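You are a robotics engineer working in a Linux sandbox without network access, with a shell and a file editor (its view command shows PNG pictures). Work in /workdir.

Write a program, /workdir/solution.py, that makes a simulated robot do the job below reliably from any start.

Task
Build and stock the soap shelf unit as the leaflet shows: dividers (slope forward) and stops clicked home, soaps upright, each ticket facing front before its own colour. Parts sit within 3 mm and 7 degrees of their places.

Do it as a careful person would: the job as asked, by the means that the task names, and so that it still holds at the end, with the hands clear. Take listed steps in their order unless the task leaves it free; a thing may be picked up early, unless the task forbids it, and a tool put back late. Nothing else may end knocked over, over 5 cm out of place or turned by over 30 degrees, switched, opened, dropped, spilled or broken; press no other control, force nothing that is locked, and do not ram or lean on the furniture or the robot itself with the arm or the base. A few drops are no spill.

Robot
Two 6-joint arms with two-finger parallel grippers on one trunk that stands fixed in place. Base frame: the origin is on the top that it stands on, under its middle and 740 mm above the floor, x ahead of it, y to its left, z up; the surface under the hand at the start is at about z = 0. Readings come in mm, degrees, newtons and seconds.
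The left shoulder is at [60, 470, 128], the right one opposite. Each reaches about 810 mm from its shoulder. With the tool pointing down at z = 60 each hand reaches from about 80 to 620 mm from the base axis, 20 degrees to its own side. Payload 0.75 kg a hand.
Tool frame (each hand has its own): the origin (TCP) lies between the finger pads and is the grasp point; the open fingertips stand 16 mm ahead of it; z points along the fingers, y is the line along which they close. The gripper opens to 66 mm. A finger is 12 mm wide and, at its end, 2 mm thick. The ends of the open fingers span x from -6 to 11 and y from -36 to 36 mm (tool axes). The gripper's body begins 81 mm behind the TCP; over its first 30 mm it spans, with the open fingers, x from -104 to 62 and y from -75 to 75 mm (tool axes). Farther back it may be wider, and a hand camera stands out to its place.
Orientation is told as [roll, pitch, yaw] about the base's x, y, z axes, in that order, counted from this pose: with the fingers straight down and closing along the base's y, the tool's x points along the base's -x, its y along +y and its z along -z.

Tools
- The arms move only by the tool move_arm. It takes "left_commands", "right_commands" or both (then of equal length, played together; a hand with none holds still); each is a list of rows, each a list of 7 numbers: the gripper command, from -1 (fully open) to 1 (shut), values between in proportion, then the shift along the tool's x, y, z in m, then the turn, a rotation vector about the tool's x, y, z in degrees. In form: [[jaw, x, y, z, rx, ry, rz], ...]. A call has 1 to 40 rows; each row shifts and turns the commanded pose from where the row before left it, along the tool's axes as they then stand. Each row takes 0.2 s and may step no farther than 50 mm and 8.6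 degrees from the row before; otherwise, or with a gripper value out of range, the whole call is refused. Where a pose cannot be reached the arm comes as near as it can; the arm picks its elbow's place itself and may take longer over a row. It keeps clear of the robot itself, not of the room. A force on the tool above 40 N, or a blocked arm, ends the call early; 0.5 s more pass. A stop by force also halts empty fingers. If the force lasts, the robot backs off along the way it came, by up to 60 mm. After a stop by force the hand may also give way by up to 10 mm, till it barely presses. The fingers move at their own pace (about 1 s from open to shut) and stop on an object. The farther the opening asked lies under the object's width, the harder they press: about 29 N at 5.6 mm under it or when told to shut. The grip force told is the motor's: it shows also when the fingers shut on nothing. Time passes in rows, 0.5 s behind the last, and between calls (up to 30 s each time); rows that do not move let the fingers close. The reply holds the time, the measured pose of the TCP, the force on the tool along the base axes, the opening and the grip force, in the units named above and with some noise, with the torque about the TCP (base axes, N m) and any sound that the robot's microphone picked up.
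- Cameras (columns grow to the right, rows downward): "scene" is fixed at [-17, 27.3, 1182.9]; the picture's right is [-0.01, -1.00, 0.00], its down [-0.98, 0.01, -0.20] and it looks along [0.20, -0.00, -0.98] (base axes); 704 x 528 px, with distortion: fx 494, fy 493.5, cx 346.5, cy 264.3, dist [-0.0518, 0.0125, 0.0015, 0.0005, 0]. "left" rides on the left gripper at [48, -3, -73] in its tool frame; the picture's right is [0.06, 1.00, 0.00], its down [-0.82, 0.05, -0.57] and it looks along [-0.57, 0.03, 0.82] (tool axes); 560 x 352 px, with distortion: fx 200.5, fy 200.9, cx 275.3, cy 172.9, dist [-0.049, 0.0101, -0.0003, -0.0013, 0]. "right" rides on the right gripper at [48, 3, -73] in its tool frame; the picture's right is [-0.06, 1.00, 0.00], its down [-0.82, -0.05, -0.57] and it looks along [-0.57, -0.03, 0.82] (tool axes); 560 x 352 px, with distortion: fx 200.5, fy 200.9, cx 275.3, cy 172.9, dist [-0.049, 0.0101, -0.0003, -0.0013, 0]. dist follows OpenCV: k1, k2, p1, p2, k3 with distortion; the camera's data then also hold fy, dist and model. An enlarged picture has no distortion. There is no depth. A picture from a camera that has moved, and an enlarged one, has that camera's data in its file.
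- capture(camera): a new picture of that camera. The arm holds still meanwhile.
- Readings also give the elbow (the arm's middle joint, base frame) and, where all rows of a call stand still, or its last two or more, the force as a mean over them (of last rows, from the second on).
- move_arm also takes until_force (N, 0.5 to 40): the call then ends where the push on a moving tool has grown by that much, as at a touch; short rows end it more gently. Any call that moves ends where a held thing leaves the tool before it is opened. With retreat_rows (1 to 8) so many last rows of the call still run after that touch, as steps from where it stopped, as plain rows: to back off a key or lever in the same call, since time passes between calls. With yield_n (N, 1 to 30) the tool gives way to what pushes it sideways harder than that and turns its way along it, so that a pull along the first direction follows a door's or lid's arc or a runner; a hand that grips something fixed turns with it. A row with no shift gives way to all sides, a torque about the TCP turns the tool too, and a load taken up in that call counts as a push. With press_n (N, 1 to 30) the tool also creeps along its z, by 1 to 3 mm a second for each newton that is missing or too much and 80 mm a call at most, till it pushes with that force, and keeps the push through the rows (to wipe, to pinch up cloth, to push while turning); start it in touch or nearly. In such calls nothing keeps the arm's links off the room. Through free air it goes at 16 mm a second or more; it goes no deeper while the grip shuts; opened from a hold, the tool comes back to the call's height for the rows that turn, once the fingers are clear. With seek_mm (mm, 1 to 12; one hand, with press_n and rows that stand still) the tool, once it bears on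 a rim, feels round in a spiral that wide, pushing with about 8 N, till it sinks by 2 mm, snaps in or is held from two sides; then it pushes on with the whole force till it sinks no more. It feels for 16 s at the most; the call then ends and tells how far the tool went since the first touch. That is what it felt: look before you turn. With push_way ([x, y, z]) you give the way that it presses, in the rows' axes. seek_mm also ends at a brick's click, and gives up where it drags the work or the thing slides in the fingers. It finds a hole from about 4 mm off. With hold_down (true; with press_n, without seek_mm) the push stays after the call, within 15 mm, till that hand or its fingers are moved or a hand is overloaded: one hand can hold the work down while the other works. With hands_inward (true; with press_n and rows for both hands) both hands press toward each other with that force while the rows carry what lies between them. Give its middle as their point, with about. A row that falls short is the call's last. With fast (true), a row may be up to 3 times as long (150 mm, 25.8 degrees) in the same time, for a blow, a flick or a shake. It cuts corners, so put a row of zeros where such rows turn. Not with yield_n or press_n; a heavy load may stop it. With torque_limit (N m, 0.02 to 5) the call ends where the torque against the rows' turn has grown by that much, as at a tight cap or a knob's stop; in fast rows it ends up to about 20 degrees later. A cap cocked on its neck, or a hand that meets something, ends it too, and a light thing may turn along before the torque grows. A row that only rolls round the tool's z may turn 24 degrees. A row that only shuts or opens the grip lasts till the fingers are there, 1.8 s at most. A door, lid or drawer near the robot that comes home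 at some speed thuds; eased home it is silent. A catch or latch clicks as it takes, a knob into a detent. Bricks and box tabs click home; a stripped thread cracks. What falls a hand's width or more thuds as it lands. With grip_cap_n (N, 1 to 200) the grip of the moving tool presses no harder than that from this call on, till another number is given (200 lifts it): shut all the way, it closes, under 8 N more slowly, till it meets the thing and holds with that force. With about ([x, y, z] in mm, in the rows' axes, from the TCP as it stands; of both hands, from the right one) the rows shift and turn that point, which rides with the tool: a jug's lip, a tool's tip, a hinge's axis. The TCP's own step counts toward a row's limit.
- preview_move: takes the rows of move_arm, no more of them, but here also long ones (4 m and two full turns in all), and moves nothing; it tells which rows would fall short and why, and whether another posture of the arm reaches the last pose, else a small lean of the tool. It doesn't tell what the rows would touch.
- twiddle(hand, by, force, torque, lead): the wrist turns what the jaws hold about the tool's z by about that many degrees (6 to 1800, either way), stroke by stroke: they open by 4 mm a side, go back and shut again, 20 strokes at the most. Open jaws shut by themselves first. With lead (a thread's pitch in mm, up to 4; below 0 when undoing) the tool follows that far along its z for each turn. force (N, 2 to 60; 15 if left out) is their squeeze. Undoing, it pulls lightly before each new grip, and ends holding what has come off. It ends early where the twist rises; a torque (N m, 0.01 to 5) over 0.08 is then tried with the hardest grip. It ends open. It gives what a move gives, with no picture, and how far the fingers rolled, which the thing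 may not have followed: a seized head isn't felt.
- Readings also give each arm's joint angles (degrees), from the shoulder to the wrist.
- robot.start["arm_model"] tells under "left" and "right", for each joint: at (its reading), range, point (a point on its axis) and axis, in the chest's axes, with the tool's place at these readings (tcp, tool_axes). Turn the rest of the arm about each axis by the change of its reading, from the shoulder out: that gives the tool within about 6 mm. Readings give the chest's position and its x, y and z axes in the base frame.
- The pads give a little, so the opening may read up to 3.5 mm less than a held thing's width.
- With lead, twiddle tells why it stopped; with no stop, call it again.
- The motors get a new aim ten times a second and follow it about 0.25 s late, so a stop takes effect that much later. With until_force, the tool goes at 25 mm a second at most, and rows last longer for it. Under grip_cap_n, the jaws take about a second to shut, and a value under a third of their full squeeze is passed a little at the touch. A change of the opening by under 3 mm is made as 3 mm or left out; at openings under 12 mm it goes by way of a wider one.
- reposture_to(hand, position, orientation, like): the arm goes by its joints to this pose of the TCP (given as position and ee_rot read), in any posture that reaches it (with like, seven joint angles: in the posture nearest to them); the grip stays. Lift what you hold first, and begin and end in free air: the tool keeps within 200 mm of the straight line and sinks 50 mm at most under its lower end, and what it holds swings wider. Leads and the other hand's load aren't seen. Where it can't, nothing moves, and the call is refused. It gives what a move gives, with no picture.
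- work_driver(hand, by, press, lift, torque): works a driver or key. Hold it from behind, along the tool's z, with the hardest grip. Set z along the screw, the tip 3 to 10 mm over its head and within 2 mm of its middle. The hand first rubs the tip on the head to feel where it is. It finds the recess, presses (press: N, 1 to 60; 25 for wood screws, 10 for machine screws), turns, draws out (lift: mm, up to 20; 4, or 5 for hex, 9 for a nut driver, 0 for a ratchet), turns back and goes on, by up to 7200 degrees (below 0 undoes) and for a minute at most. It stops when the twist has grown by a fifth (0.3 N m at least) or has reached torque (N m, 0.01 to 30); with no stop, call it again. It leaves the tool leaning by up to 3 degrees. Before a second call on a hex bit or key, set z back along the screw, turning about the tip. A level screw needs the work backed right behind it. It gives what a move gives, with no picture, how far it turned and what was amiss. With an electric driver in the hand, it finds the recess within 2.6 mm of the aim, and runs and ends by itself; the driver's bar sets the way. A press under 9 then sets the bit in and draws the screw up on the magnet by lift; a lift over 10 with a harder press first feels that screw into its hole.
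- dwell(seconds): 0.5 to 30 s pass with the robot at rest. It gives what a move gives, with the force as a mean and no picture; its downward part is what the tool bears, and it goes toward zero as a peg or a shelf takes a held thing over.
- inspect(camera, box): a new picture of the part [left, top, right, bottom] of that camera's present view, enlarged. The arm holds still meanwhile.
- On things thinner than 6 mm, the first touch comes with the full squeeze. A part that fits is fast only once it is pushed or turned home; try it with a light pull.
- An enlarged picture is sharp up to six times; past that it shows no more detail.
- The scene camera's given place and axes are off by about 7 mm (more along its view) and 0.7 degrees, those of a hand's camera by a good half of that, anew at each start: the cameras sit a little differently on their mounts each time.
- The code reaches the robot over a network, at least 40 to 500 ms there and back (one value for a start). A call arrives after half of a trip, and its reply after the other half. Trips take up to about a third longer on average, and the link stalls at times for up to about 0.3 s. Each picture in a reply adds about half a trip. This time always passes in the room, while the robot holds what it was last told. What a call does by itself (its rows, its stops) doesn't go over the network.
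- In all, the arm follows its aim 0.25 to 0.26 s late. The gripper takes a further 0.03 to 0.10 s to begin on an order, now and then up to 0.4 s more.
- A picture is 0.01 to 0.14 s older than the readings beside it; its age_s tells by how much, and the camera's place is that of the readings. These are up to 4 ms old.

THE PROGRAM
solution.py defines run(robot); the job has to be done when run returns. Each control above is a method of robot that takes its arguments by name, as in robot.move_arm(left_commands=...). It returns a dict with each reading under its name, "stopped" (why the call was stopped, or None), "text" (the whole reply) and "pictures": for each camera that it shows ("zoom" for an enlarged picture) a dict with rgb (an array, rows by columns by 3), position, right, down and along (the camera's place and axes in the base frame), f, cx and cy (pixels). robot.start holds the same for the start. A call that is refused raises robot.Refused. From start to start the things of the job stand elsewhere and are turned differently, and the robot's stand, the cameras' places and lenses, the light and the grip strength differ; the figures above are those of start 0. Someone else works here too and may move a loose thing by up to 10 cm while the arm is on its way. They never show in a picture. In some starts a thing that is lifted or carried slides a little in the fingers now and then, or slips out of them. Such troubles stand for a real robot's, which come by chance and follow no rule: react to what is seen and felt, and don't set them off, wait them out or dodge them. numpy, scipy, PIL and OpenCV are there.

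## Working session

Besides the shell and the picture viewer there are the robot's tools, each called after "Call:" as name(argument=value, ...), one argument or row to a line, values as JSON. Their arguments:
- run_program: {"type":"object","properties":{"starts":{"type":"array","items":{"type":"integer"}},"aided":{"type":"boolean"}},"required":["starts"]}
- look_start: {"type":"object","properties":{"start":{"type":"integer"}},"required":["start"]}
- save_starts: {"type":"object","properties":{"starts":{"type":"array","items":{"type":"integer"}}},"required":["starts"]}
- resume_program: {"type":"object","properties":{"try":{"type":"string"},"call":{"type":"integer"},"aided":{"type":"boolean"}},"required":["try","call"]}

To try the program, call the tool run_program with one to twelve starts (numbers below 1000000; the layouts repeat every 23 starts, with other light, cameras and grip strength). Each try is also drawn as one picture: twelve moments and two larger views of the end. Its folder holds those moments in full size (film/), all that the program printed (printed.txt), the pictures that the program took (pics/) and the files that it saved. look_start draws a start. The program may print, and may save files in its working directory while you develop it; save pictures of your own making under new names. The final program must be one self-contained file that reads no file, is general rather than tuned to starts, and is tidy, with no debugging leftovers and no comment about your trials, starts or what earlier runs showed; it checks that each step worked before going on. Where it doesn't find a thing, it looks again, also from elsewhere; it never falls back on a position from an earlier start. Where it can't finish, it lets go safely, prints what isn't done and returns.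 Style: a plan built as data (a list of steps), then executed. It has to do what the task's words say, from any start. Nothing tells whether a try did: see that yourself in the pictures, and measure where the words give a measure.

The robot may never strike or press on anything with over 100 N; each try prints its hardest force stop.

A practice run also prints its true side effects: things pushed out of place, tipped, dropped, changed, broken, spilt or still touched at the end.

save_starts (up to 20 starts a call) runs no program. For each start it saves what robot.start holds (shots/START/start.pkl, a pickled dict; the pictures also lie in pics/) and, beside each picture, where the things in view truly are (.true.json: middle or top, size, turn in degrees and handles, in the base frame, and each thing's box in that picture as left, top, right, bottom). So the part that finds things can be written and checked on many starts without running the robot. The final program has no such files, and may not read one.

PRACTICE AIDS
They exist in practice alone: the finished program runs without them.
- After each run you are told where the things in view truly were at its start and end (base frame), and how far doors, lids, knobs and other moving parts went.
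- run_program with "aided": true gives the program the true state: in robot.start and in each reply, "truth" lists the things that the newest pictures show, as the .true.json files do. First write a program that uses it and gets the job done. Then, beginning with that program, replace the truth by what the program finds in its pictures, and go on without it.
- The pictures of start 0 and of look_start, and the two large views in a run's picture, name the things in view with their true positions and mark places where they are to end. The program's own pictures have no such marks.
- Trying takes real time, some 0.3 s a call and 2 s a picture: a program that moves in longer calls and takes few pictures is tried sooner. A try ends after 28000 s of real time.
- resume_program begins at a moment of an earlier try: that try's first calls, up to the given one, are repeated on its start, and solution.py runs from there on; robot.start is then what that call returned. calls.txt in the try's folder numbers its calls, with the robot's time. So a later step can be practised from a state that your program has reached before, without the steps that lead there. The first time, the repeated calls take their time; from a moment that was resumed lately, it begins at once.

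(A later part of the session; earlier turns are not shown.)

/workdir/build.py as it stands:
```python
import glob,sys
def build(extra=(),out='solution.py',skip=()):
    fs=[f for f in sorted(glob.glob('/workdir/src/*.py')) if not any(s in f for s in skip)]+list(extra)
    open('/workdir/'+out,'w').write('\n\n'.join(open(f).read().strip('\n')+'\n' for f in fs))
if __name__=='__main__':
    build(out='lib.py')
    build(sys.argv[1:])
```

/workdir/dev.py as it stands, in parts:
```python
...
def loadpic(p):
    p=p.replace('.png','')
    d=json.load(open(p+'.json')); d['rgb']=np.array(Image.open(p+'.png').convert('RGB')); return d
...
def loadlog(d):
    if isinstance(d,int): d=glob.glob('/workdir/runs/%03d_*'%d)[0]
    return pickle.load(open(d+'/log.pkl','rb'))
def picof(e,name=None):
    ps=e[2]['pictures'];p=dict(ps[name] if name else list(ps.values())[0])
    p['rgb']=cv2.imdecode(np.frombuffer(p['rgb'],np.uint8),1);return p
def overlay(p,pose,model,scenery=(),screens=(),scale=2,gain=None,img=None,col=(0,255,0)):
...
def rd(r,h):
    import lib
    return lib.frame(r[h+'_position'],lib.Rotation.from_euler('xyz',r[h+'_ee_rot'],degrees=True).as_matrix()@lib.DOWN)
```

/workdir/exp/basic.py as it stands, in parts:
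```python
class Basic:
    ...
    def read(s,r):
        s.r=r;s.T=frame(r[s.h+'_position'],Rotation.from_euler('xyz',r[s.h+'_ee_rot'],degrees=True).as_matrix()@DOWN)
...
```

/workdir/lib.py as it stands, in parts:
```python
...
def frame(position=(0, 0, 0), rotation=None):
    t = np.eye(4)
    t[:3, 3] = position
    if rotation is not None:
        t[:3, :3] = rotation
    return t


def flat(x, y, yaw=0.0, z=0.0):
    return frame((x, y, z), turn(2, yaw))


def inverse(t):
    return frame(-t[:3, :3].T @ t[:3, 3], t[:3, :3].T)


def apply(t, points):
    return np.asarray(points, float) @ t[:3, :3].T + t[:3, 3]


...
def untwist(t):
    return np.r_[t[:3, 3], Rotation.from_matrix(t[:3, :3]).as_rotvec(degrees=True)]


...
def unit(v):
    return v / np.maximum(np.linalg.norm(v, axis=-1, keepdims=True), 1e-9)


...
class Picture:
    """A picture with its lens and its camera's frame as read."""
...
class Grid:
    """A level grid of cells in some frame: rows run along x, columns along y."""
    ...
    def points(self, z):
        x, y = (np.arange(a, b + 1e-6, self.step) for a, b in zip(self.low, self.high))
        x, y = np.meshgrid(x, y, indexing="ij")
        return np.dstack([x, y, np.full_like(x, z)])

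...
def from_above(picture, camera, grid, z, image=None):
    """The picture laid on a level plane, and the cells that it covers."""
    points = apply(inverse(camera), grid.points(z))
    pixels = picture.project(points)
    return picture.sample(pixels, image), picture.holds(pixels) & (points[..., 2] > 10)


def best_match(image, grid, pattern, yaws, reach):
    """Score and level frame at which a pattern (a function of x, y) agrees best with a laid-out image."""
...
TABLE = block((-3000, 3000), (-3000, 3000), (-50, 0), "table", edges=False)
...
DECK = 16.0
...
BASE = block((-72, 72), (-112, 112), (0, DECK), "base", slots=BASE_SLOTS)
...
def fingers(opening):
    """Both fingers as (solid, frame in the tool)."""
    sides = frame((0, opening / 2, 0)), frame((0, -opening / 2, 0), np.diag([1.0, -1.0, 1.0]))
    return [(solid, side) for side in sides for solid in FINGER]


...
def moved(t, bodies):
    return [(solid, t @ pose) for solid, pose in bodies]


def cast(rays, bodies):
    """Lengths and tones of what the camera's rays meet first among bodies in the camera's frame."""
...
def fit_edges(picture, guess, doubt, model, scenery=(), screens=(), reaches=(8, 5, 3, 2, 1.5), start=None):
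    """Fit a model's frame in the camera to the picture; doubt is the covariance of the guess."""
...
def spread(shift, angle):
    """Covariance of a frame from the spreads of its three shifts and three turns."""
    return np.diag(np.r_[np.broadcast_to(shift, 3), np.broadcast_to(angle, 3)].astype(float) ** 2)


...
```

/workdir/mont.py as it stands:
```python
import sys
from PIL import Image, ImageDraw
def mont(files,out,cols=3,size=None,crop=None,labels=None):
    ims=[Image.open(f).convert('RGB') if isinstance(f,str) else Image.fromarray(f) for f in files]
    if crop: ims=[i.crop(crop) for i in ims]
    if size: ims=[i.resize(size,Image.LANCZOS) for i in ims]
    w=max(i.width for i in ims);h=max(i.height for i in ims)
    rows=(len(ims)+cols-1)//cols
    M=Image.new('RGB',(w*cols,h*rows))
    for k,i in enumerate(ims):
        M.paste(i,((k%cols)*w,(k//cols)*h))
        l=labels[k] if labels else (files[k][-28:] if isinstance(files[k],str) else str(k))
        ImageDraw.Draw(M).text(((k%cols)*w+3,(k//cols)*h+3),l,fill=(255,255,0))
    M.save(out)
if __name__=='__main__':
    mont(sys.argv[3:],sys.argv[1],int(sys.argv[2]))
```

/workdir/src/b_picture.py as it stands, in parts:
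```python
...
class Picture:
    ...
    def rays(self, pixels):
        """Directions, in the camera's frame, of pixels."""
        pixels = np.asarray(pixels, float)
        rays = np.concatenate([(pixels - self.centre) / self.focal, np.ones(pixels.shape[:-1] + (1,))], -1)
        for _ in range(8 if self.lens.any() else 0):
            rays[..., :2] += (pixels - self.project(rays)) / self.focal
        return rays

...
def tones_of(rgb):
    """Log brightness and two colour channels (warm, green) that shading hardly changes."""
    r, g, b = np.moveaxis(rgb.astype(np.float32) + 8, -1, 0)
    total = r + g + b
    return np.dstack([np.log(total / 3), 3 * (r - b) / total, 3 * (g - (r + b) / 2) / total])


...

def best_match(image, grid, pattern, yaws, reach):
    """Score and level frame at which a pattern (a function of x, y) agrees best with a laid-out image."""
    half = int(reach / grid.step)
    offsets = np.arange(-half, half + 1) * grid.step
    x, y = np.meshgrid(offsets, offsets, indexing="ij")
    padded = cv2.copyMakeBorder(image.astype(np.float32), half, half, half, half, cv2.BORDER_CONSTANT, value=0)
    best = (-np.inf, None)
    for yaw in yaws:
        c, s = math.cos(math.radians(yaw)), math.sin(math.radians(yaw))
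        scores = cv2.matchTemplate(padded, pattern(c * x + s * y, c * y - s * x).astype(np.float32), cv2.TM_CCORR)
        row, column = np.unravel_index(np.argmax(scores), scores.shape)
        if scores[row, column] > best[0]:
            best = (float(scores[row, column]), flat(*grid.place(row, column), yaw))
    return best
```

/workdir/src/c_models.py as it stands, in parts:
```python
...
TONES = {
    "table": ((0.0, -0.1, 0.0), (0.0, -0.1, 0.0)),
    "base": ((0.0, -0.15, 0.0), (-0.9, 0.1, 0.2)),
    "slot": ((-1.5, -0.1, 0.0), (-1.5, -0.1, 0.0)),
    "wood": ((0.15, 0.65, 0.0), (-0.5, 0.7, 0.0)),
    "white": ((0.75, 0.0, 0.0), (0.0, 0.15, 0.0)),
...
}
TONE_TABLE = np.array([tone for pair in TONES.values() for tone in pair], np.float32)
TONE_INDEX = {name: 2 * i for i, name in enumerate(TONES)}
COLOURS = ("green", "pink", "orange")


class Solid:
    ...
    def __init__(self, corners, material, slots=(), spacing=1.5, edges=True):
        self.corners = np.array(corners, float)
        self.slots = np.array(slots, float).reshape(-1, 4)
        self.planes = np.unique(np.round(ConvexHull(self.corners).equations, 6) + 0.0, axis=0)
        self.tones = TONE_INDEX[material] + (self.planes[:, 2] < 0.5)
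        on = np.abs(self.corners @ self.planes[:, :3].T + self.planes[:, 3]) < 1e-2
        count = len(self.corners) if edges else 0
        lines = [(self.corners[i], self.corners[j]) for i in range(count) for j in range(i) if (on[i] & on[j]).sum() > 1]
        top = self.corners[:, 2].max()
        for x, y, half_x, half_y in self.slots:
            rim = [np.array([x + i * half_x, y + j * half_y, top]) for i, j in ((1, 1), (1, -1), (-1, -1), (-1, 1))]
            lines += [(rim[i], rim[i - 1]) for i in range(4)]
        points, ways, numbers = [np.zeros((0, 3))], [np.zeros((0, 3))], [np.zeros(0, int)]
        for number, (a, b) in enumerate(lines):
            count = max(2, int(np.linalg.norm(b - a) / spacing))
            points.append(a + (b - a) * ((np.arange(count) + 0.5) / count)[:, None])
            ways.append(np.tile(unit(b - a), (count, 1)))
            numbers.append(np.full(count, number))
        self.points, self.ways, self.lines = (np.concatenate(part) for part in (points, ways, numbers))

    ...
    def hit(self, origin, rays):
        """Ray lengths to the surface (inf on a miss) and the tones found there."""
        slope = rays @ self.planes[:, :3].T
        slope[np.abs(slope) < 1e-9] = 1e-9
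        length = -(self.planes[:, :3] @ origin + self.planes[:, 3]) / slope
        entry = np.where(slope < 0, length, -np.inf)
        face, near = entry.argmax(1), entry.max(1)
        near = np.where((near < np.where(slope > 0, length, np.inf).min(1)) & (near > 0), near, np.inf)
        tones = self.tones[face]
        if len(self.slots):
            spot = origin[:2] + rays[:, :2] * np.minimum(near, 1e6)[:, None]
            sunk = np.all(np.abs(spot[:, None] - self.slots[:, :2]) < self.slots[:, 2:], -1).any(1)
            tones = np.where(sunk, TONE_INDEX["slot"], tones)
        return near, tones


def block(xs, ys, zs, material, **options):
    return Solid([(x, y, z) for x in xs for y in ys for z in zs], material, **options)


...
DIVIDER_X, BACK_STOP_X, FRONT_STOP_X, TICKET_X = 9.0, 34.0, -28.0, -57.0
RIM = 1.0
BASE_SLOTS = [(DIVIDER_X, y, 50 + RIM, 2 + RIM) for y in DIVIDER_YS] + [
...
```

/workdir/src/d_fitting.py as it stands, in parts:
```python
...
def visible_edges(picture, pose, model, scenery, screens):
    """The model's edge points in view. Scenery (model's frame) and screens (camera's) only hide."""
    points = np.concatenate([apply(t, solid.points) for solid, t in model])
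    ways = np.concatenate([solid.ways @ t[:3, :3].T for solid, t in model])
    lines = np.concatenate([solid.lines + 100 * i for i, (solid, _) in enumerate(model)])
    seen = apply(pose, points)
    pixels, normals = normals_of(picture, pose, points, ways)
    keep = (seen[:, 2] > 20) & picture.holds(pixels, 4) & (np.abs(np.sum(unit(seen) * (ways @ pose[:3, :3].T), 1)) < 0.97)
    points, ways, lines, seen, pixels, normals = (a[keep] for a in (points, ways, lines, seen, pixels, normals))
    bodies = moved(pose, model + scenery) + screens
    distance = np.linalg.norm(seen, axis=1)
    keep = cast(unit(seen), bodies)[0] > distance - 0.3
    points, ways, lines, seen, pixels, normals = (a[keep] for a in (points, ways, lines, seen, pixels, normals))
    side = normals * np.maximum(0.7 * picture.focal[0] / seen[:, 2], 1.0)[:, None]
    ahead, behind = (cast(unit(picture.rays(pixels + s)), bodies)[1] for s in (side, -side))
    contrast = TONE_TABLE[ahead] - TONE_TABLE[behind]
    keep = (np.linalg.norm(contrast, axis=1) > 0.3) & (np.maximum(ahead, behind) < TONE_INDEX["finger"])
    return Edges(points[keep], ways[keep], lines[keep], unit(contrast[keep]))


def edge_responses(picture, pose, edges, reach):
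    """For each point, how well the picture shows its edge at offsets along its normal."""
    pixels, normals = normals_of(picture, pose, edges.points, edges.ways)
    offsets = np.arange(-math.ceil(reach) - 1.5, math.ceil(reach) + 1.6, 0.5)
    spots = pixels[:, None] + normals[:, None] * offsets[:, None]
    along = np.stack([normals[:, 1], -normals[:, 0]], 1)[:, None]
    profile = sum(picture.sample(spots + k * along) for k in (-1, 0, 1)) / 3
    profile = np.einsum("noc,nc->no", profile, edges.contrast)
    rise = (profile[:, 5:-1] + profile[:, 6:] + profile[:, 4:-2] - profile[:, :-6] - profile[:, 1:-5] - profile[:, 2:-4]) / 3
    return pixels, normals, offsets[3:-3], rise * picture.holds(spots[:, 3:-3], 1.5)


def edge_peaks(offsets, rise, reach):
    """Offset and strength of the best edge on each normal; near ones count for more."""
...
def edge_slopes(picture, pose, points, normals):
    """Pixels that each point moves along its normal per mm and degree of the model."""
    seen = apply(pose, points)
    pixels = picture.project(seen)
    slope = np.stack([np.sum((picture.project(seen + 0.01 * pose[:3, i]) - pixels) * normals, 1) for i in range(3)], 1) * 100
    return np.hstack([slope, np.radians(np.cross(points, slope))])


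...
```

View /workdir/m1.png

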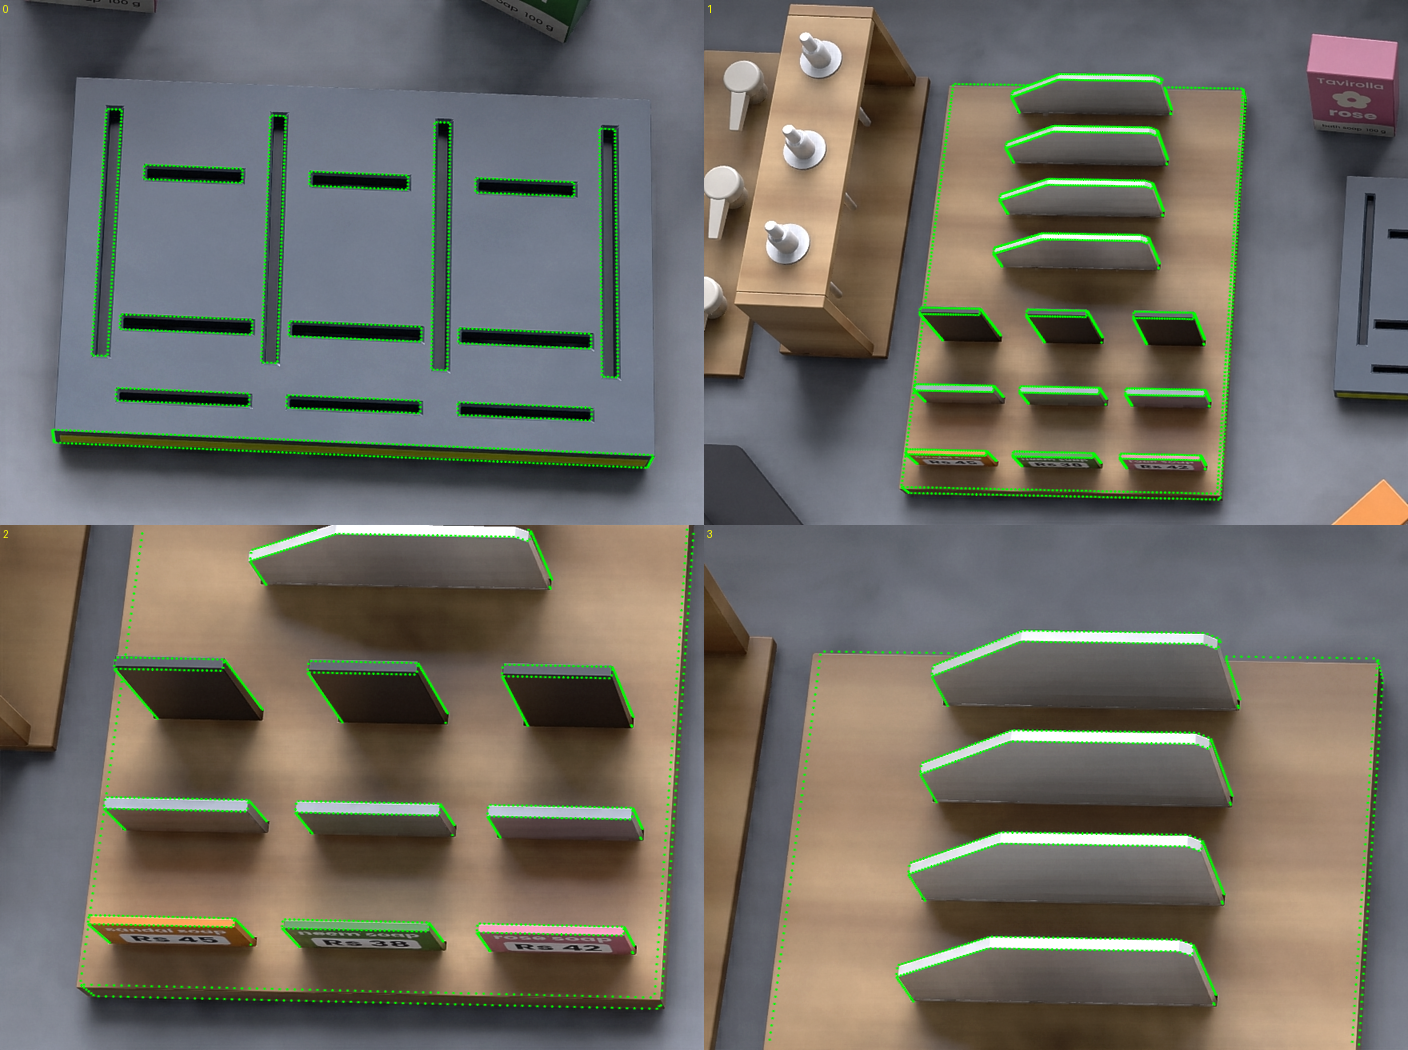

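```bash
cd /workdir; cat > /tmp/t6.py <<'E'
import sys; sys.path.insert(0,'/workdir')
from dev import *; from lib import *
I4=np.eye(4)
def pat(x,y):
    m=np.zeros(x.shape,bool)
    for a,b,w,l in BASE.slots: m|=(abs(x-a)<w)&(abs(y-b)<l)
    o=(abs(x)<70)&(abs(y)<110)&~m
    return m/m.sum()-o/o.sum()
def views(L,kinds=('plate','play','jaw')):
    last=L[0][2]
    for e in L:
        if e[0] in('move_arm','dwell'): last=e[2]
        elif e[0]=='capture' and isinstance(e[3],tuple) and e[3][0] in kinds:
            yield e[3],Picture(picof(e)),last
def acquire(p,P,screens):
    G=Grid((-130,-170),(130,170),2);cam=inverse(P)@p.pose
    im,ok=from_above(p,cam,G,DECK)
    ok&=np.isinf(cast(unit(apply(inverse(cam),G.points(DECK))).reshape(-1,3),screens)[0]).reshape(ok.shape)
    L=np.where(ok,im[...,0],np.median(im[...,0][ok])).astype(np.float32)
    d=np.clip(cv2.morphologyEx(L,cv2.MORPH_BLACKHAT,np.ones((7,7))),0,.6)*ok
    sc,T=best_match(d,G,pat,np.arange(-12,13,2),135)
    return inverse(cam)@T
if __name__=='__main__':
  out=[];ims=[]
  for run,P in(('runs/004_start8',flat(284,-54)),('runs/004_start1',flat(286,-6))):
    L=loadlog(run)
    for tag,p,r in views(L):
        h=tag[1];M=inverse(rd(L[0][2],h))@Picture(picof(L[0],h)).pose
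        scr=moved(inverse(M),fingers(r[h+'_gripper_width']))
        g=acquire(p,P,scr)
        f=fit_edges(p,g,spread(30,6),[(BASE,I4)],[(TABLE,I4)],scr,reaches=(10,8,6,4,3,2,1.5,1.5))
        tool=p.pose@inverse(M);true=P@inverse(f.pose)@inverse(M)
        out.append((run,tag,tool,true,f,r,M))
        if run.endswith('8'):
            print(tag,tool[:3,3].round(),untwist(inverse(tool)@true),f.seen,round(f.share,2))
            if tag[0]=='plate': ims.append(overlay(p,f.pose,[(BASE,I4)],[(TABLE,I4)],scr,1))
  pickle.dump(out,open('/workdir/cal.pkl','wb'))
  mont(ims[:6]+ims[13:19],'/workdir/m1.png',3)
E
python3 /tmp/t6.py
```

```text
('plate', 'left') [286.   7. 170.] [-9.08 12.94  4.47 -3.    3.29  1.99] 621 0.67
('plate', 'left') [295.  -5. 114.] [-11.03   3.84   4.06  -5.02  -2.48   2.38] 613 0.67
('plate', 'left') [266. -22. 109.] [-9.27  7.45  5.14 -5.47 -0.21  2.43] 611 0.65
('plate', 'left') [283. -23. 110.] [-1.57 10.31  5.75 -2.45  3.95  2.35] 594 0.52
('plate', 'left') [285. -54.  92.] [ 2.21  6.26  9.39 -1.29  3.87  4.09] 475 0.6
('plate', 'left') [285. -84. 104.] [ 2.43  3.55 11.76 -0.64  4.01  4.54] 307 0.54
('plate', 'left') [287.  18.  80.] [-0.74 10.92  5.16 -2.25  4.2   3.11] 648 0.59
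('plate', 'left') [314.  16.  80.] [-17.22  10.48   7.91   0.33   3.1    4.41] 276 0.53
('plate', 'left') [317.  15. 115.] [ 41.21   1.02 -29.74  -3.44  -0.9    3.68] 252 0.28
('plate', 'left') [314.  16. 131.] [-11.66   3.96   3.75  -5.16  -1.55   1.35] 566 0.6
('plate', 'left') [286.  15. 114.] [-11.91  -2.15   4.65  -2.25  -3.99   2.56] 331 0.64
('plate', 'left') [282.  16. 115.] [-3.31 -7.83  4.77  2.06 -3.39  1.93] 341 0.61
('plate', 'left') [283.  16. 115.] [-1.35 -4.43  3.71  3.91 -4.2   2.61] 308 0.55
('jaw', 'left', -1) [283.  16. 115.] [-1.68 -4.32  3.71  3.98 -4.    2.57] 308 0.55
('jaw', 'left', -0.5) [283.  17. 116.] [-1.76 -5.1   3.83  3.41 -4.12  2.45] 297 0.54
('jaw', 'left', 0) [284.  16. 116.] [-2.33 -4.    3.75  4.03 -3.66  2.45] 298 0.53
('jaw', 'left', 0.5) [284.  17. 117.] [46.69 17.91  5.67  3.24  2.44  1.16] 309 0.44
('jaw', 'left', 0.88) [283.  17. 117.] [-1.58 -3.76  3.49  4.19 -3.97  2.64] 303 0.54
('jaw', 'left', 1) [284.  17. 117.] [-1.71 -3.69  3.37  4.21 -3.89  2.61] 299 0.53
('play', 'left', 0) [293.   9. 129.] [56.36 14.91  5.23  2.3  -3.45  1.9 ] 345 0.5
('play', 'left', 0) [296.   8. 113.] [56.03 15.15  3.58  2.77 -3.26  2.14] 353 0.54
('play', 'left', 1) [295.  10. 114.] [55.71 14.61  4.11  2.25 -3.32  1.87] 330 0.51
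('play', 'left', 1) [294.   6. 119.] [56.13 13.85  4.35  2.02 -3.55  1.86] 395 0.6
('play', 'left', 2) [293.   8. 116.] [58.62 16.77  2.38  3.38 -4.15  2.34] 330 0.51
('play', 'left', 2) [297.   7. 123.] [55.79 15.21  4.05  2.6  -3.24  2.02] 345 0.52
('play', 'left', 3) [295.   7. 123.] [57.92 17.99  2.34  3.91 -3.86  2.28] 337 0.5
('play', 'left', 3) [297.   7. 121.] [55.73 15.75  4.35  2.61 -3.29  2.05] 358 0.54
('play', 'left', 4) [295.   7. 120.] [57.77 17.62  2.89  3.8  -3.86  2.35] 335 0.5
('play', 'left', 4) [295.   8. 119.] [58.55 16.93  2.73  3.49 -4.25  2.37] 329 0.5
('play', 'left', 5) [295.   8. 120.] [56.62 12.56  4.07  1.43 -3.57  1.63] 376 0.57
('play', 'left', 5) [296.   9. 120.] [56.38 16.42  3.61  2.86 -3.29  1.86] 330 0.5
('plate', 'right') [ 282. -117.  175.] [ 1.41  0.71 -1.27  1.73  0.5   2.49] 612 0.62
('plate', 'right') [ 292. -103.  119.] [-0.68 -6.17  0.08  0.1  -0.24  2.22] 590 0.6
('plate', 'right') [264. -86. 114.] [ 0.19 -5.81  0.5  -0.11  0.37  2.16] 611 0.6
('plate', 'right') [284. -85. 115.] [ 2.54 -0.75  0.51  0.9   0.47  2.03] 539 0.48
('plate', 'right') [284. -54. 102.] [ 62.09  -2.98 -26.89  -0.63   0.24   2.26] 442 0.39
('plate', 'right') [285. -24. 116.] [ 54.08  -2.79 -36.94  -0.28   0.84   2.14] 344 0.4
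('plate', 'right') [ 286. -124.   85.] [ 1.68 -2.08 -0.16  0.24  1.04  1.95] 715 0.54
('plate', 'right') [ 313. -124.   84.] [-2.47 -7.97  2.73 -0.85 -0.02  1.83] 335 0.49
('plate', 'right') [ 315. -124.  123.] [-2.4  -5.97  0.26 -0.19  0.67  1.99] 268 0.64
('plate', 'right') [ 312. -125.  135.] [-1.88 -6.42 -0.1   0.15  0.09  2.32] 596 0.51
('plate', 'right') [ 285. -124.  123.] [40.74 38.75 -0.89 -0.49  0.25  2.12] 364 0.39
('plate', 'right') [ 281. -123.  124.] [-6.29 -2.37 -1.11 -1.17  0.74  2.31] 311 0.51
('plate', 'right') [ 281. -123.  124.] [-6.82 -2.83 -1.11 -1.49  0.95  2.33] 308 0.5
('jaw', 'right', -1) [ 281. -123.  124.] [-5.54 -2.84 -0.26 -1.53  0.18  2.  ] 312 0.51
('jaw', 'right', -0.5) [ 281. -123.  124.] [ 50.89 -32.63  -0.21  -1.52   0.09   1.88] 313 0.35
('jaw', 'right', 0) [ 281. -124.  125.] [-6.94 -4.07 -1.21 -2.05  1.29  2.31] 304 0.5
('jaw', 'right', 0.5) [ 281. -123.  125.] [-5.46 -2.05 -0.1  -1.22  0.11  1.92] 305 0.5
('jaw', 'right', 0.88) [ 281. -123.  125.] [-5.77 -2.84 -0.26 -1.57  0.33  1.96] 298 0.49
('jaw', 'right', 1) [ 281. -123.  125.] [-5.49 -2.29 -0.02 -1.26  0.18  2.07] 312 0.51
('play', 'right', 0) [ 283. -124.  123.] [-5.05 -2.32 -0.24 -1.39 -0.06  1.87] 310 0.51
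('play', 'right', 0) [ 292. -119.  133.] [-7.52 -2.64 -1.   -1.19  1.25  2.4 ] 336 0.49
('play', 'right', 1) [ 292. -120.  129.] [-7.21 -3.75 -1.19 -1.78  1.26  2.35] 324 0.48
('play', 'right', 1) [ 293. -118.  134.] [-5.49 -3.74 -1.61 -1.8   0.57  2.09] 347 0.5
('play', 'right', 2) [ 291. -119.  128.] [-7.91 -1.47 -0.39 -0.7   1.33  2.57] 322 0.48
('play', 'right', 2) [ 293. -119.  130.] [-6.1  -2.52 -1.11 -1.33  0.67  2.24] 344 0.5
('play', 'right', 3) [ 293. -118.  130.] [-6.22 -2.76 -1.2  -1.42  0.74  2.28] 345 0.51
('play', 'right', 3) [ 292. -119.  130.] [-7.46 -1.7  -0.45 -0.99  1.23  2.47] 328 0.48
('play', 'right', 4) [ 293. -118.  130.] [-6.78 -2.5  -1.15 -1.23  0.95  2.34] 340 0.5
('play', 'right', 4) [ 293. -121.  129.] [-7.37 -2.86 -0.96 -1.47  1.25  2.38] 327 0.48
('play', 'right', 5) [ 293. -120.  129.] [-7.87 -1.4  -0.51 -0.71  1.37  2.52] 346 0.51
('play', 'right', 5) [ 293. -120.  129.] [-7.74 -2.14 -0.87 -1.09  1.29  2.46] 346 0.51
```

View /workdir/m1.png

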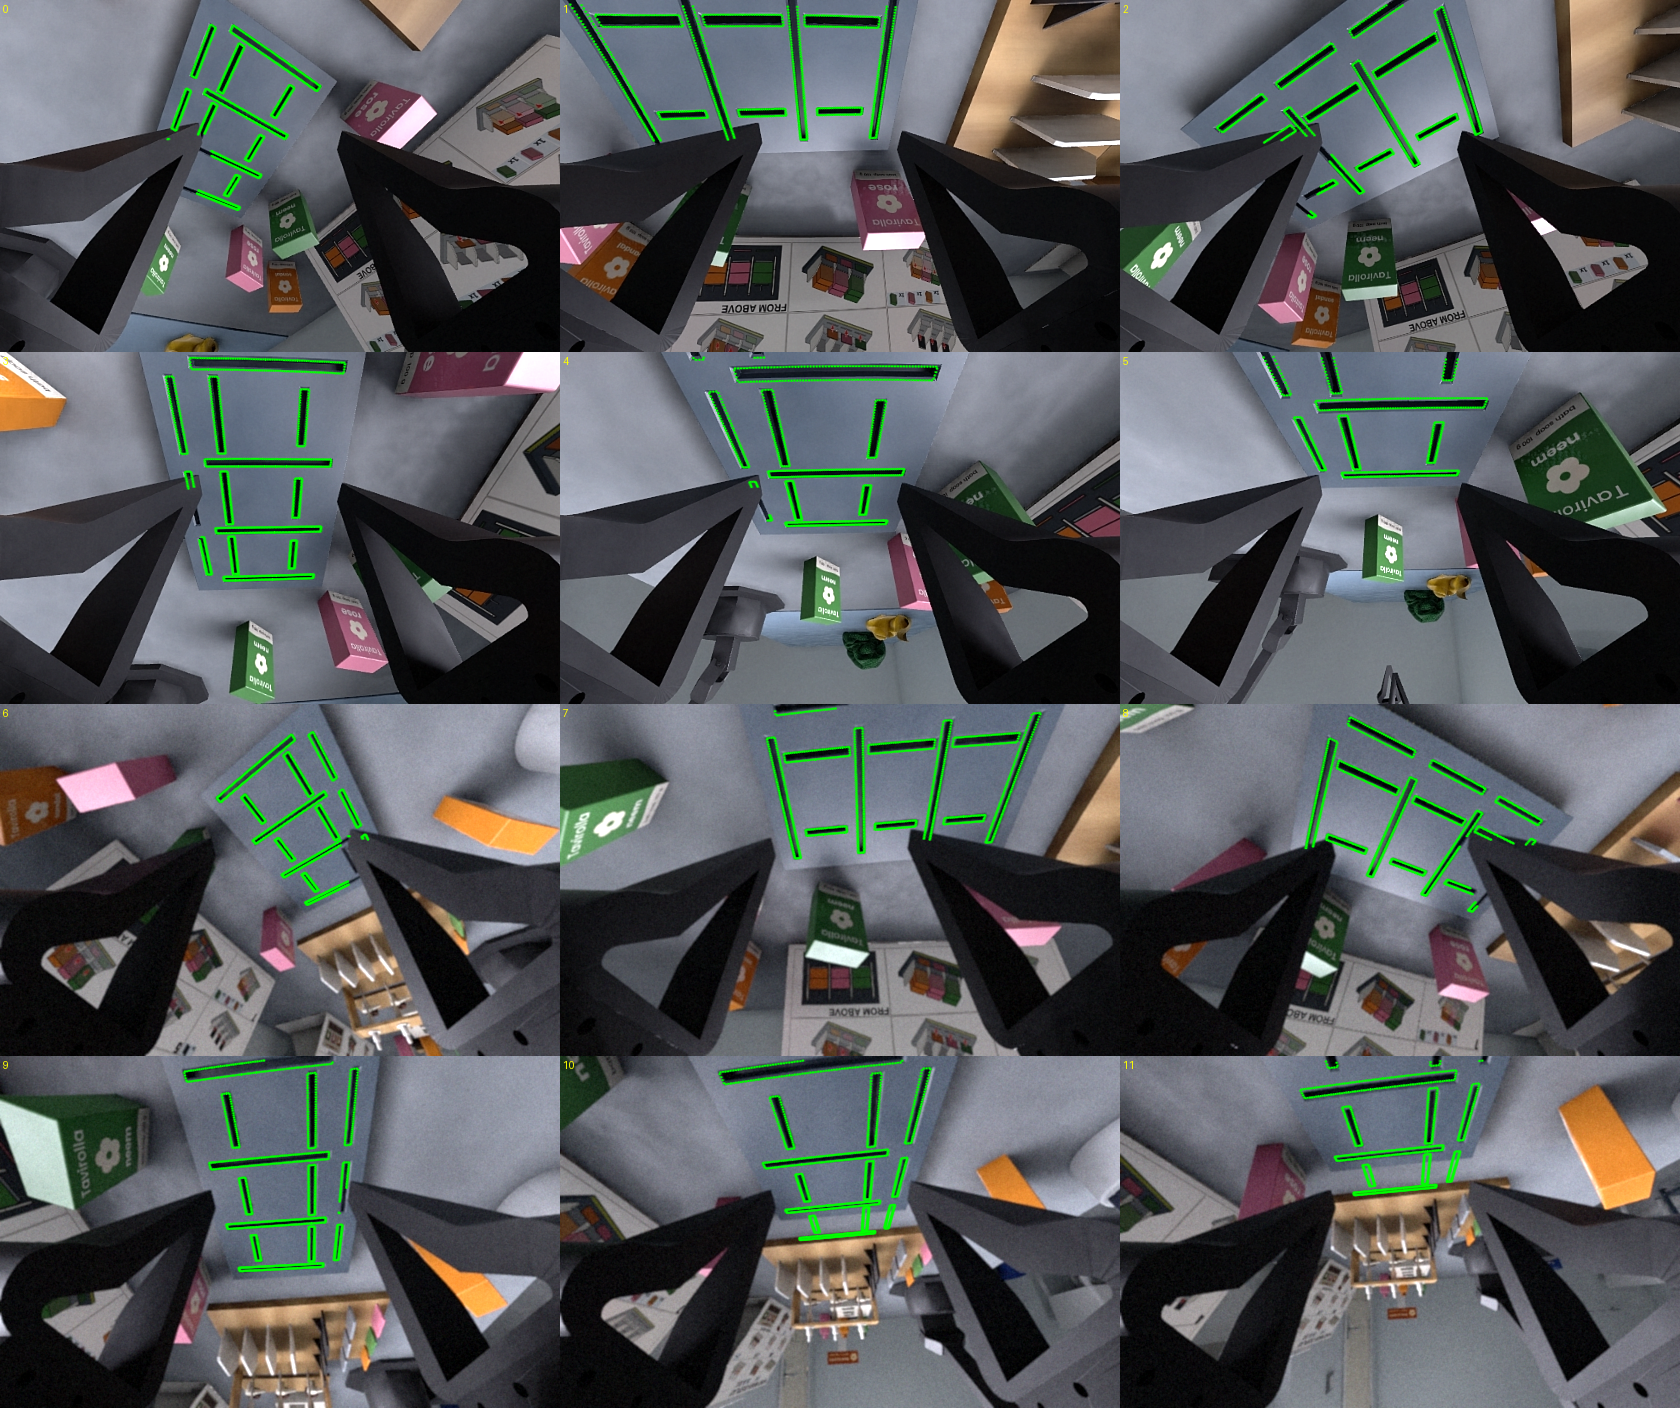

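```bash
cd /workdir; python3 - <<'E'
from dev import *
ims=[]
for run in ('runs/004_start8','runs/004_start1'):
    L=loadlog(run)
    E=[e for e in L if isinstance(e[3],tuple) and e[3][0]=='jaw' and e[0] in('inspect',)]
    for e in (E[2],E[5]):
        im=picof(e)['rgb'].astype(float);ims.append(cv2.resize(np.clip(im*150/np.percentile(im,75),0,255).astype(np.uint8),None,fx=1.3,fy=1.3,interpolation=cv2.INTER_CUBIC))
im=loadpic('runs/003_start0/pics/047_zoom')['rgb'][:180,100:420]*2.
ims.append(cv2.resize(np.clip(im,0,255).astype(np.uint8),None,fx=2.25,fy=2.25,interpolation=cv2.INTER_CUBIC))
im=picof([e for e in loadlog('runs/004_start8') if e[3]==('plate','left') and e[0]=='capture'][6])['rgb'][:130,170:380]*1.3
ims.append(cv2.resize(np.clip(im,0,255).astype(np.uint8),None,fx=3.4,fy=3.4,interpolation=cv2.INTER_CUBIC))
mont(ims,'m1.png',2)
E
```

```text
(no output)
```

View /workdir/m1.png

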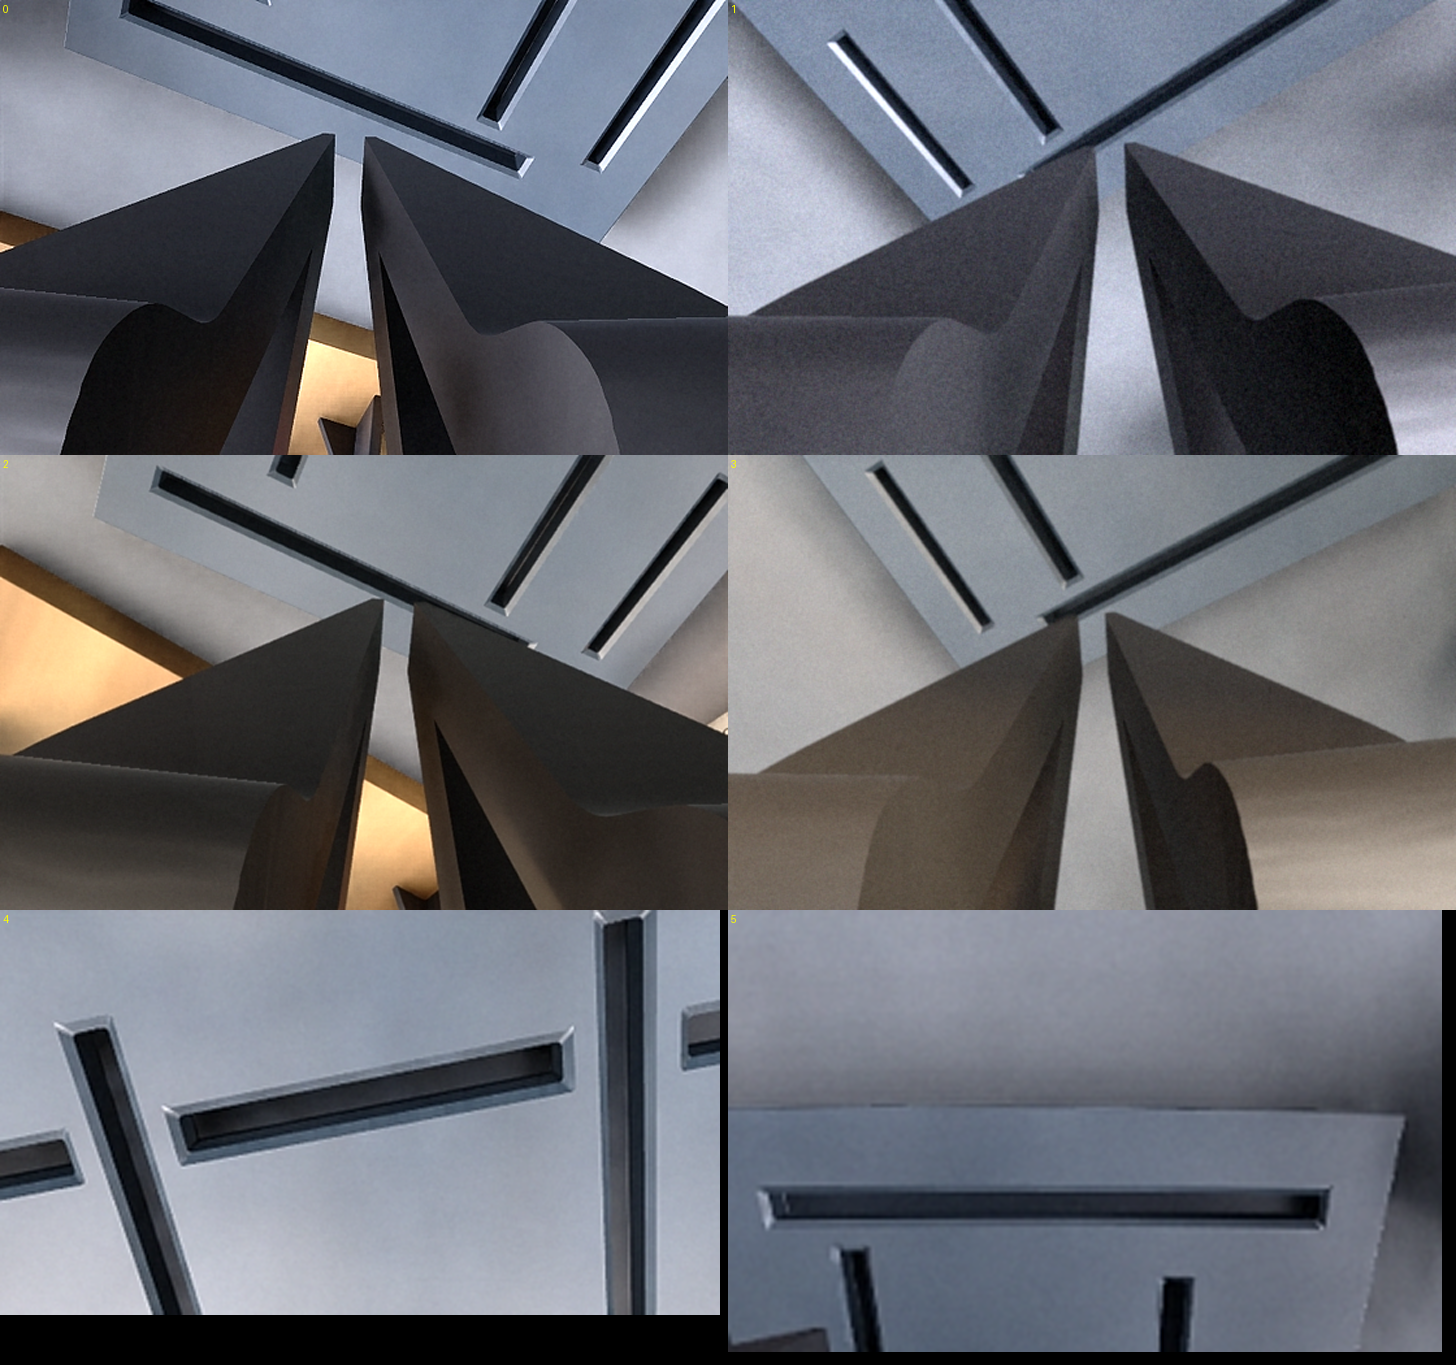

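```bash
cd /workdir; python3 - <<'E'
import re
def sub(f,a,b):
    s=open(f).read(); assert a in s,(f,a); open(f,'w').write(s.replace(a,b))
sub('src/b_picture.py','''    """Log brightness and two colour channels (warm, green) that shading hardly changes."""
    r, g, b = np.moveaxis(rgb.astype(np.float32) + 8, -1, 0)
    total = r + g + b
    return np.dstack([np.log(total / 3), 3 * (r - b) / total, 3 * (g - (r + b) / 2) / total])
''','''    """Brightness and two colour channels: warm and green."""
    r, g, b = np.moveaxis(rgb.astype(np.float32) + 4, -1, 0)
    return np.dstack([(r + g + b) / 3, r - b, g - (r + b) / 2])
''')
sub('src/c_models.py','''TONE_TABLE = np.array([tone for pair in TONES.values() for tone in pair], np.float32)''',
'''TONE_TABLE = np.array([math.exp(light) * np.array([1, warm, green])
                       for pair in TONES.values() for light, warm, green in pair], np.float32)''')
sub('src/c_models.py','''        for x, y, half_x, half_y in self.slots:
            rim = [np.array([x + i * half_x, y + j * half_y, top]) for i, j in ((1, 1), (1, -1), (-1, -1), (-1, 1))]
            lines += [(rim[i], rim[i - 1]) for i in range(4)]
''','''        for x, y, half_x, half_y in self.slots:
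            for wider in (0, CHAMFER):
                rim = [np.array([x + i * (half_x + wider), y + j * (half_y + wider), top - CHAMFER + wider])
                       for i, j in ((1, 1), (1, -1), (-1, -1), (-1, 1))]
                lines += [(rim[i], rim[i - 1]) for i in range(4)]
''')
sub('src/c_models.py','''            spot = origin[:2] + rays[:, :2] * np.minimum(near, 1e6)[:, None]
            sunk = np.all(np.abs(spot[:, None] - self.slots[:, :2]) < self.slots[:, 2:], -1).any(1)
            tones = np.where(sunk, TONE_INDEX["slot"], tones)
        return near, tones
''','''            deeper = near + CHAMFER / np.maximum(-rays[:, 2], 1e-3)
            entered = self.in_slot(origin + rays * np.minimum(near, 1e6)[:, None], CHAMFER)
            sunk = entered & self.in_slot(origin + rays * np.minimum(deeper, 1e6)[:, None], 0)
            near, tones = np.where(entered, deeper, near), np.where(sunk, TONE_INDEX["slot"], tones)
        return near, tones

    def in_slot(self, points, wider):
        return np.all(np.abs(points[:, None, :2] - self.slots[:, :2]) < self.slots[:, 2:] + wider, -1).any(1)
''')
sub('src/c_models.py','COLOURS = ("green", "pink", "orange")\n','COLOURS = ("green", "pink", "orange")\nCHAMFER = 1.2\n')
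sub('src/c_models.py','RIM = 1.0','RIM = 0.3')
sub('src/d_fitting.py','''    side = normals * np.maximum(0.7 * picture.focal[0] / seen[:, 2], 1.0)[:, None]''','''    side = normals * (0.25 * picture.focal[0] / seen[:, 2])[:, None]''')
sub('src/d_fitting.py','''    contrast = TONE_TABLE[ahead] - TONE_TABLE[behind]
''','''    contrast = (TONE_TABLE[ahead] - TONE_TABLE[behind]) / (TONE_TABLE[ahead, :1] + TONE_TABLE[behind, :1]) * (2, 3, 3)
''')
sub('src/d_fitting.py','''    profile = np.einsum("noc,nc->no", profile, edges.contrast)
''','''    profile = np.einsum("noc,nc->no", profile, edges.contrast) / profile[..., 0].mean(1, keepdims=True)
''')
sub('src/d_fitting.py','lines = np.concatenate([solid.lines + 100 * i','lines = np.concatenate([solid.lines + 200 * i')
sub('/tmp/t6.py','L=np.where(ok,im[...,0],np.median(im[...,0][ok])).astype(np.float32)','L=np.log(np.where(ok,im[...,0],np.median(im[...,0][ok]))).astype(np.float32)')
sub('/tmp/t6.py','G=Grid((-130,-170),(130,170),2);cam','G=Grid((-130,-170),(130,170),2);cam')
sub('/tmp/t6.py','np.arange(-12,13,2),135)','np.arange(-12,13,2),135,26)')
sub('/tmp/t6.py',"if run.endswith('8'):\n            print","if run.endswith('8') and tag[0]!='jaw':\n            print")
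sub('src/b_picture.py','def best_match(image, grid, pattern, yaws, reach):','def best_match(image, grid, pattern, yaws, reach, within=np.inf):')
sub('src/b_picture.py','''    best = (-np.inf, None)
''','''    outside = np.linalg.norm(grid.points(0.0), axis=-1) > within
    best = (-np.inf, None)
''')
sub('src/b_picture.py','''        row, column = np.unravel''','''        scores[outside] = -np.inf
        row, column = np.unravel''')
E
cat > geofit.py <<'E'
from dev import *; import lib; from lib import *
I4=np.eye(4)
def geofit(build,par,views,free,iters=4,reach=2.5,verbose=True):
    """views: list of [picture,pose,screens]; build(par)->(model,scenery)"""
    def allpts(par):
        m,_=build(par);return np.concatenate([apply(t,s.points) for s,t in m])
    for it in range(iters):
        model,scen=build(par);P0=allpts(par);D=[]
        for k in free:
            for eps in (1e-3,-1e-3):
                q=dict(par);q[k]+=eps;P1=allpts(q)
                if P1.shape==P0.shape and np.abs(P1-P0).max()<.01: D.append((P1-P0)/eps);break
            else: D.append(P0*0);print('stuck',k)
        D=np.array(D);from scipy.spatial import cKDTree;tree=cKDTree(P0)
        H=np.zeros((len(free),)*2);b=np.zeros(len(free));sh=[]
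        for v in views:
            p=v[0];f=fit_edges(p,v[1],spread(20,3),model,scen,v[2],reaches=(3,2,1.5));v[1]=f.pose;sh.append(f.share)
            e=visible_edges(p,f.pose,model,list(scen),list(v[2]));idx=tree.query(e.points)[1]
            rc=max(reach,reach*p.focal[0]/np.median(apply(f.pose,e.points)[:,2])/2)
            px,n,off,rise=edge_responses(p,f.pose,e,rc);found,st=edge_peaks(off,rise,rc)
            S=edge_slopes(p,f.pose,e.points,n);G=np.einsum('knc,nc->nk',D[:,idx],S[:,:3])
            w=np.clip((st-.04)/.2,0,1)/(1+np.bincount(e.lines)[e.lines]/4)/(1+(found/rc*1.5)**2)**2/.3**2
            A=S.T@(S*w[:,None])+np.linalg.inv(spread(20,3));B=S.T@(G*w[:,None])
            H+=G.T@(G*w[:,None])-B.T@np.linalg.solve(A,B);b+=G.T@(w*found)-B.T@np.linalg.solve(A,S.T@(w*found))
        C=np.linalg.inv(H+np.eye(len(free))/4);d=C@b
        for k,x in zip(free,d):par[k]+=x
    if verbose: print('share %.2f'%np.mean(sh),' '.join(f'{k}={par[k]:.2f}({s:.2f})' for k,s in zip(free,np.sqrt(np.diag(C)))))
    return par
def buildbase(p):
    lib.CHAMFER=p['ch'];r=p['rim'];pt=p['pitch']
    sl=[(p['dx'],y*pt,50+p['rimd'],2+r) for y in(1.5,.5,-.5,-1.5)]+[(x,y*pt,t+r,l+p['riml']) for y in(1,0,-1) for x,t,l in((p['bx'],2,18),(p['fx'],2,24),(p['tx'],1.5,24))]
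    return [(block((p['x0'],p['x1']),(-p['hy'],p['hy']),(16-p['h'],16),'base',slots=sl),I4)],[(TABLE,frame((0,0,16-p['h'])))]
E
python3 build.py; python3 /tmp/t6.py | cut -c1-110| awk 'NR<=25 || NR>38'; cat > /tmp/t7.py <<'E'
import sys; sys.path.insert(0,'/workdir');sys.path.insert(0,'/tmp')
from geofit import *; from t6 import views
cal=pickle.load(open('/workdir/cal.pkl','rb'));V=[];k=0
for run in('runs/004_start8','runs/004_start1'):
    for tag,p,r in views(loadlog(run)):
        c=cal[k];k+=1
        if tag[0]=='plate' and c[4].share>.6: V.append([p,c[4].pose,moved(inverse(c[6]),fingers(66))])
print(len(V))
par=dict(ch=1.2,rim=.3,rimd=.3,riml=.3,pitch=64,dx=9,bx=34,fx=-28,tx=-57,x0=-72,x1=72,hy=112,h=16)
geofit(buildbase,par,V,['ch','rim','rimd','riml','dx','bx','tx'])
V=[]
for run,P in(('runs/004_start8',flat(279,-53,0,10)),('runs/004_start1',flat(286,-6))):
    e=[e for e in loadlog(run) if e[3]=='scene' and e[0]=='inspect'][0];p=Picture(picof(e))
    V.append([p,fit_edges(p,inverse(p.pose)@P,spread(20,2),[(BASE,I4)],[(TABLE,I4)]).pose,[]])
p=Picture(loadpic('runs/002_start0/pics/007_zoom'));V.append([p,fit_edges(p,inverse(p.pose)@flat(297,-147.5,1),spread(20,2),[(BASE,I4)],[(TABLE,I4)]).pose,[]])
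geofit(buildbase,par,V,['rim','rimd','riml','dx','bx','tx','x0','h'])
E
python3 /tmp/t7.py
```

```text
('plate', 'left') [286.   7. 170.] [-6.85  9.37  7.68 -4.29  2.36  1.79] 791 0.86
('plate', 'left') [295.  -5. 114.] [-12.07   4.51   7.96  -4.5   -2.18   2.46] 690 0.74
('plate', 'left') [266. -22. 109.] [-10.32   9.16   8.77  -4.56  -0.02   2.53] 488 0.55
('plate', 'left') [283. -23. 110.] [-2.35  9.86  8.36 -2.62  4.04  2.35] 954 0.88
('plate', 'left') [285. -54.  92.] [ 2.08  6.26 12.56 -1.24  3.82  4.09] 722 0.87
('plate', 'left') [285. -84. 104.] [ 4.25  3.36 13.92 -0.78  3.55  4.44] 510 0.94
('plate', 'left') [287.  18.  80.] [-1.44 10.46  8.04 -2.42  3.92  2.99] 939 0.89
('plate', 'left') [314.  16.  80.] [-20.28  10.21  15.96   2.34   3.92   5.54] 206 0.37
('plate', 'left') [317.  15. 115.] [-13.97   2.36  12.62  -2.34  -0.71   3.81] 213 0.65
('plate', 'left') [314.  16. 131.] [-12.26   4.28   6.72  -4.92  -1.71   1.32] 820 0.85
('plate', 'left') [286.  15. 114.] [-12.58  -0.4    8.61  -1.31  -3.73   2.58] 330 0.67
('plate', 'left') [282.  16. 115.] [-3.5  -5.79  8.32  3.01 -3.42  2.41] 472 0.88
('plate', 'left') [283.  16. 115.] [-3.26 -6.09  7.98  2.94 -3.45  2.39] 479 0.9
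('play', 'left', 0) [293.   9. 129.] [-4.3  -5.81  7.64  2.7  -3.06  2.01] 525 0.88
('play', 'left', 0) [296.   8. 113.] [-3.01 -5.62  7.74  2.99 -3.72  2.32] 526 0.89
('play', 'left', 1) [295.  10. 114.] [-3.56 -5.81  7.68  2.77 -3.61  2.23] 531 0.91
('play', 'left', 1) [294.   6. 119.] [-3.85 -5.71  7.53  2.83 -3.53  2.18] 518 0.86
('play', 'left', 2) [293.   8. 116.] [-3.34 -5.51  7.88  2.79 -3.65  2.28] 525 0.9
('play', 'left', 2) [297.   7. 123.] [-3.33 -5.69  7.6   2.69 -3.69  2.23] 543 0.9
('play', 'left', 3) [295.   7. 123.] [-3.75 -5.85  7.5   2.73 -3.45  2.12] 545 0.91
('play', 'left', 3) [297.   7. 121.] [-3.39 -5.3   7.66  2.91 -3.69  2.31] 530 0.88
('play', 'left', 4) [295.   7. 120.] [-4.05 -5.65  7.84  2.78 -3.33  2.09] 521 0.86
('play', 'left', 4) [295.   8. 119.] [-3.48 -6.    8.13  2.68 -3.68  2.27] 532 0.9
('play', 'left', 5) [295.   8. 120.] [-3.59 -5.6   7.67  2.88 -3.55  2.22] 520 0.88
('play', 'left', 5) [296.   9. 120.] [-2.97 -5.63  7.75  2.79 -3.75  2.33] 533 0.9
('play', 'right', 0) [ 283. -124.  123.] [-4.23 -0.02  2.1  -0.43 -0.05  2.07] 542 0.92
('play', 'right', 0) [ 292. -119.  133.] [-4.16  0.59  2.13 -0.04 -0.17  2.17] 604 0.92
('play', 'right', 1) [ 292. -120.  129.] [-3.7   0.12  2.   -0.34 -0.3   2.02] 589 0.91
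('play', 'right', 1) [ 293. -118.  134.] [-3.83  1.41  2.51  0.2  -0.32  2.16] 615 0.93
('play', 'right', 2) [ 291. -119.  128.] [-4.22  0.76  2.3   0.02 -0.18  2.15] 586 0.92
('play', 'right', 2) [ 293. -119.  130.] [-4.01  1.25  2.17  0.02 -0.3   2.09] 594 0.91
('play', 'right', 3) [ 293. -118.  130.] [-4.37  1.19  2.57  0.11 -0.14  2.19] 600 0.92
('play', 'right', 3) [ 292. -119.  130.] [-3.65  0.77  2.17 -0.2  -0.33  2.07] 587 0.91
('play', 'right', 4) [ 293. -118.  130.] [-3.63  0.5   1.92 -0.19 -0.41  2.01] 589 0.91
('play', 'right', 4) [ 293. -121.  129.] [-4.01  0.04  2.09 -0.41 -0.18  2.06] 593 0.92
('play', 'right', 5) [ 293. -120.  129.] [-4.27  0.6   2.16 -0.06 -0.07  2.18] 610 0.94
('play', 'right', 5) [ 293. -120.  129.] [-4.24  0.32  1.7  -0.31 -0.14  2.07] 596 0.92
49
share 0.94 ch=-0.00(0.00) rim=0.51(0.00) rimd=0.73(0.01) riml=0.56(0.01) dx=9.23(0.01) bx=32.95(0.01) tx=-57.03(0.01)
share 0.85 rim=0.35(0.01) rimd=0.63(0.03) riml=0.30(0.01) dx=9.22(0.03) bx=33.27(0.04) tx=-57.12(0.02) x0=-71.61(0.04) h=17.51(0.21)
```

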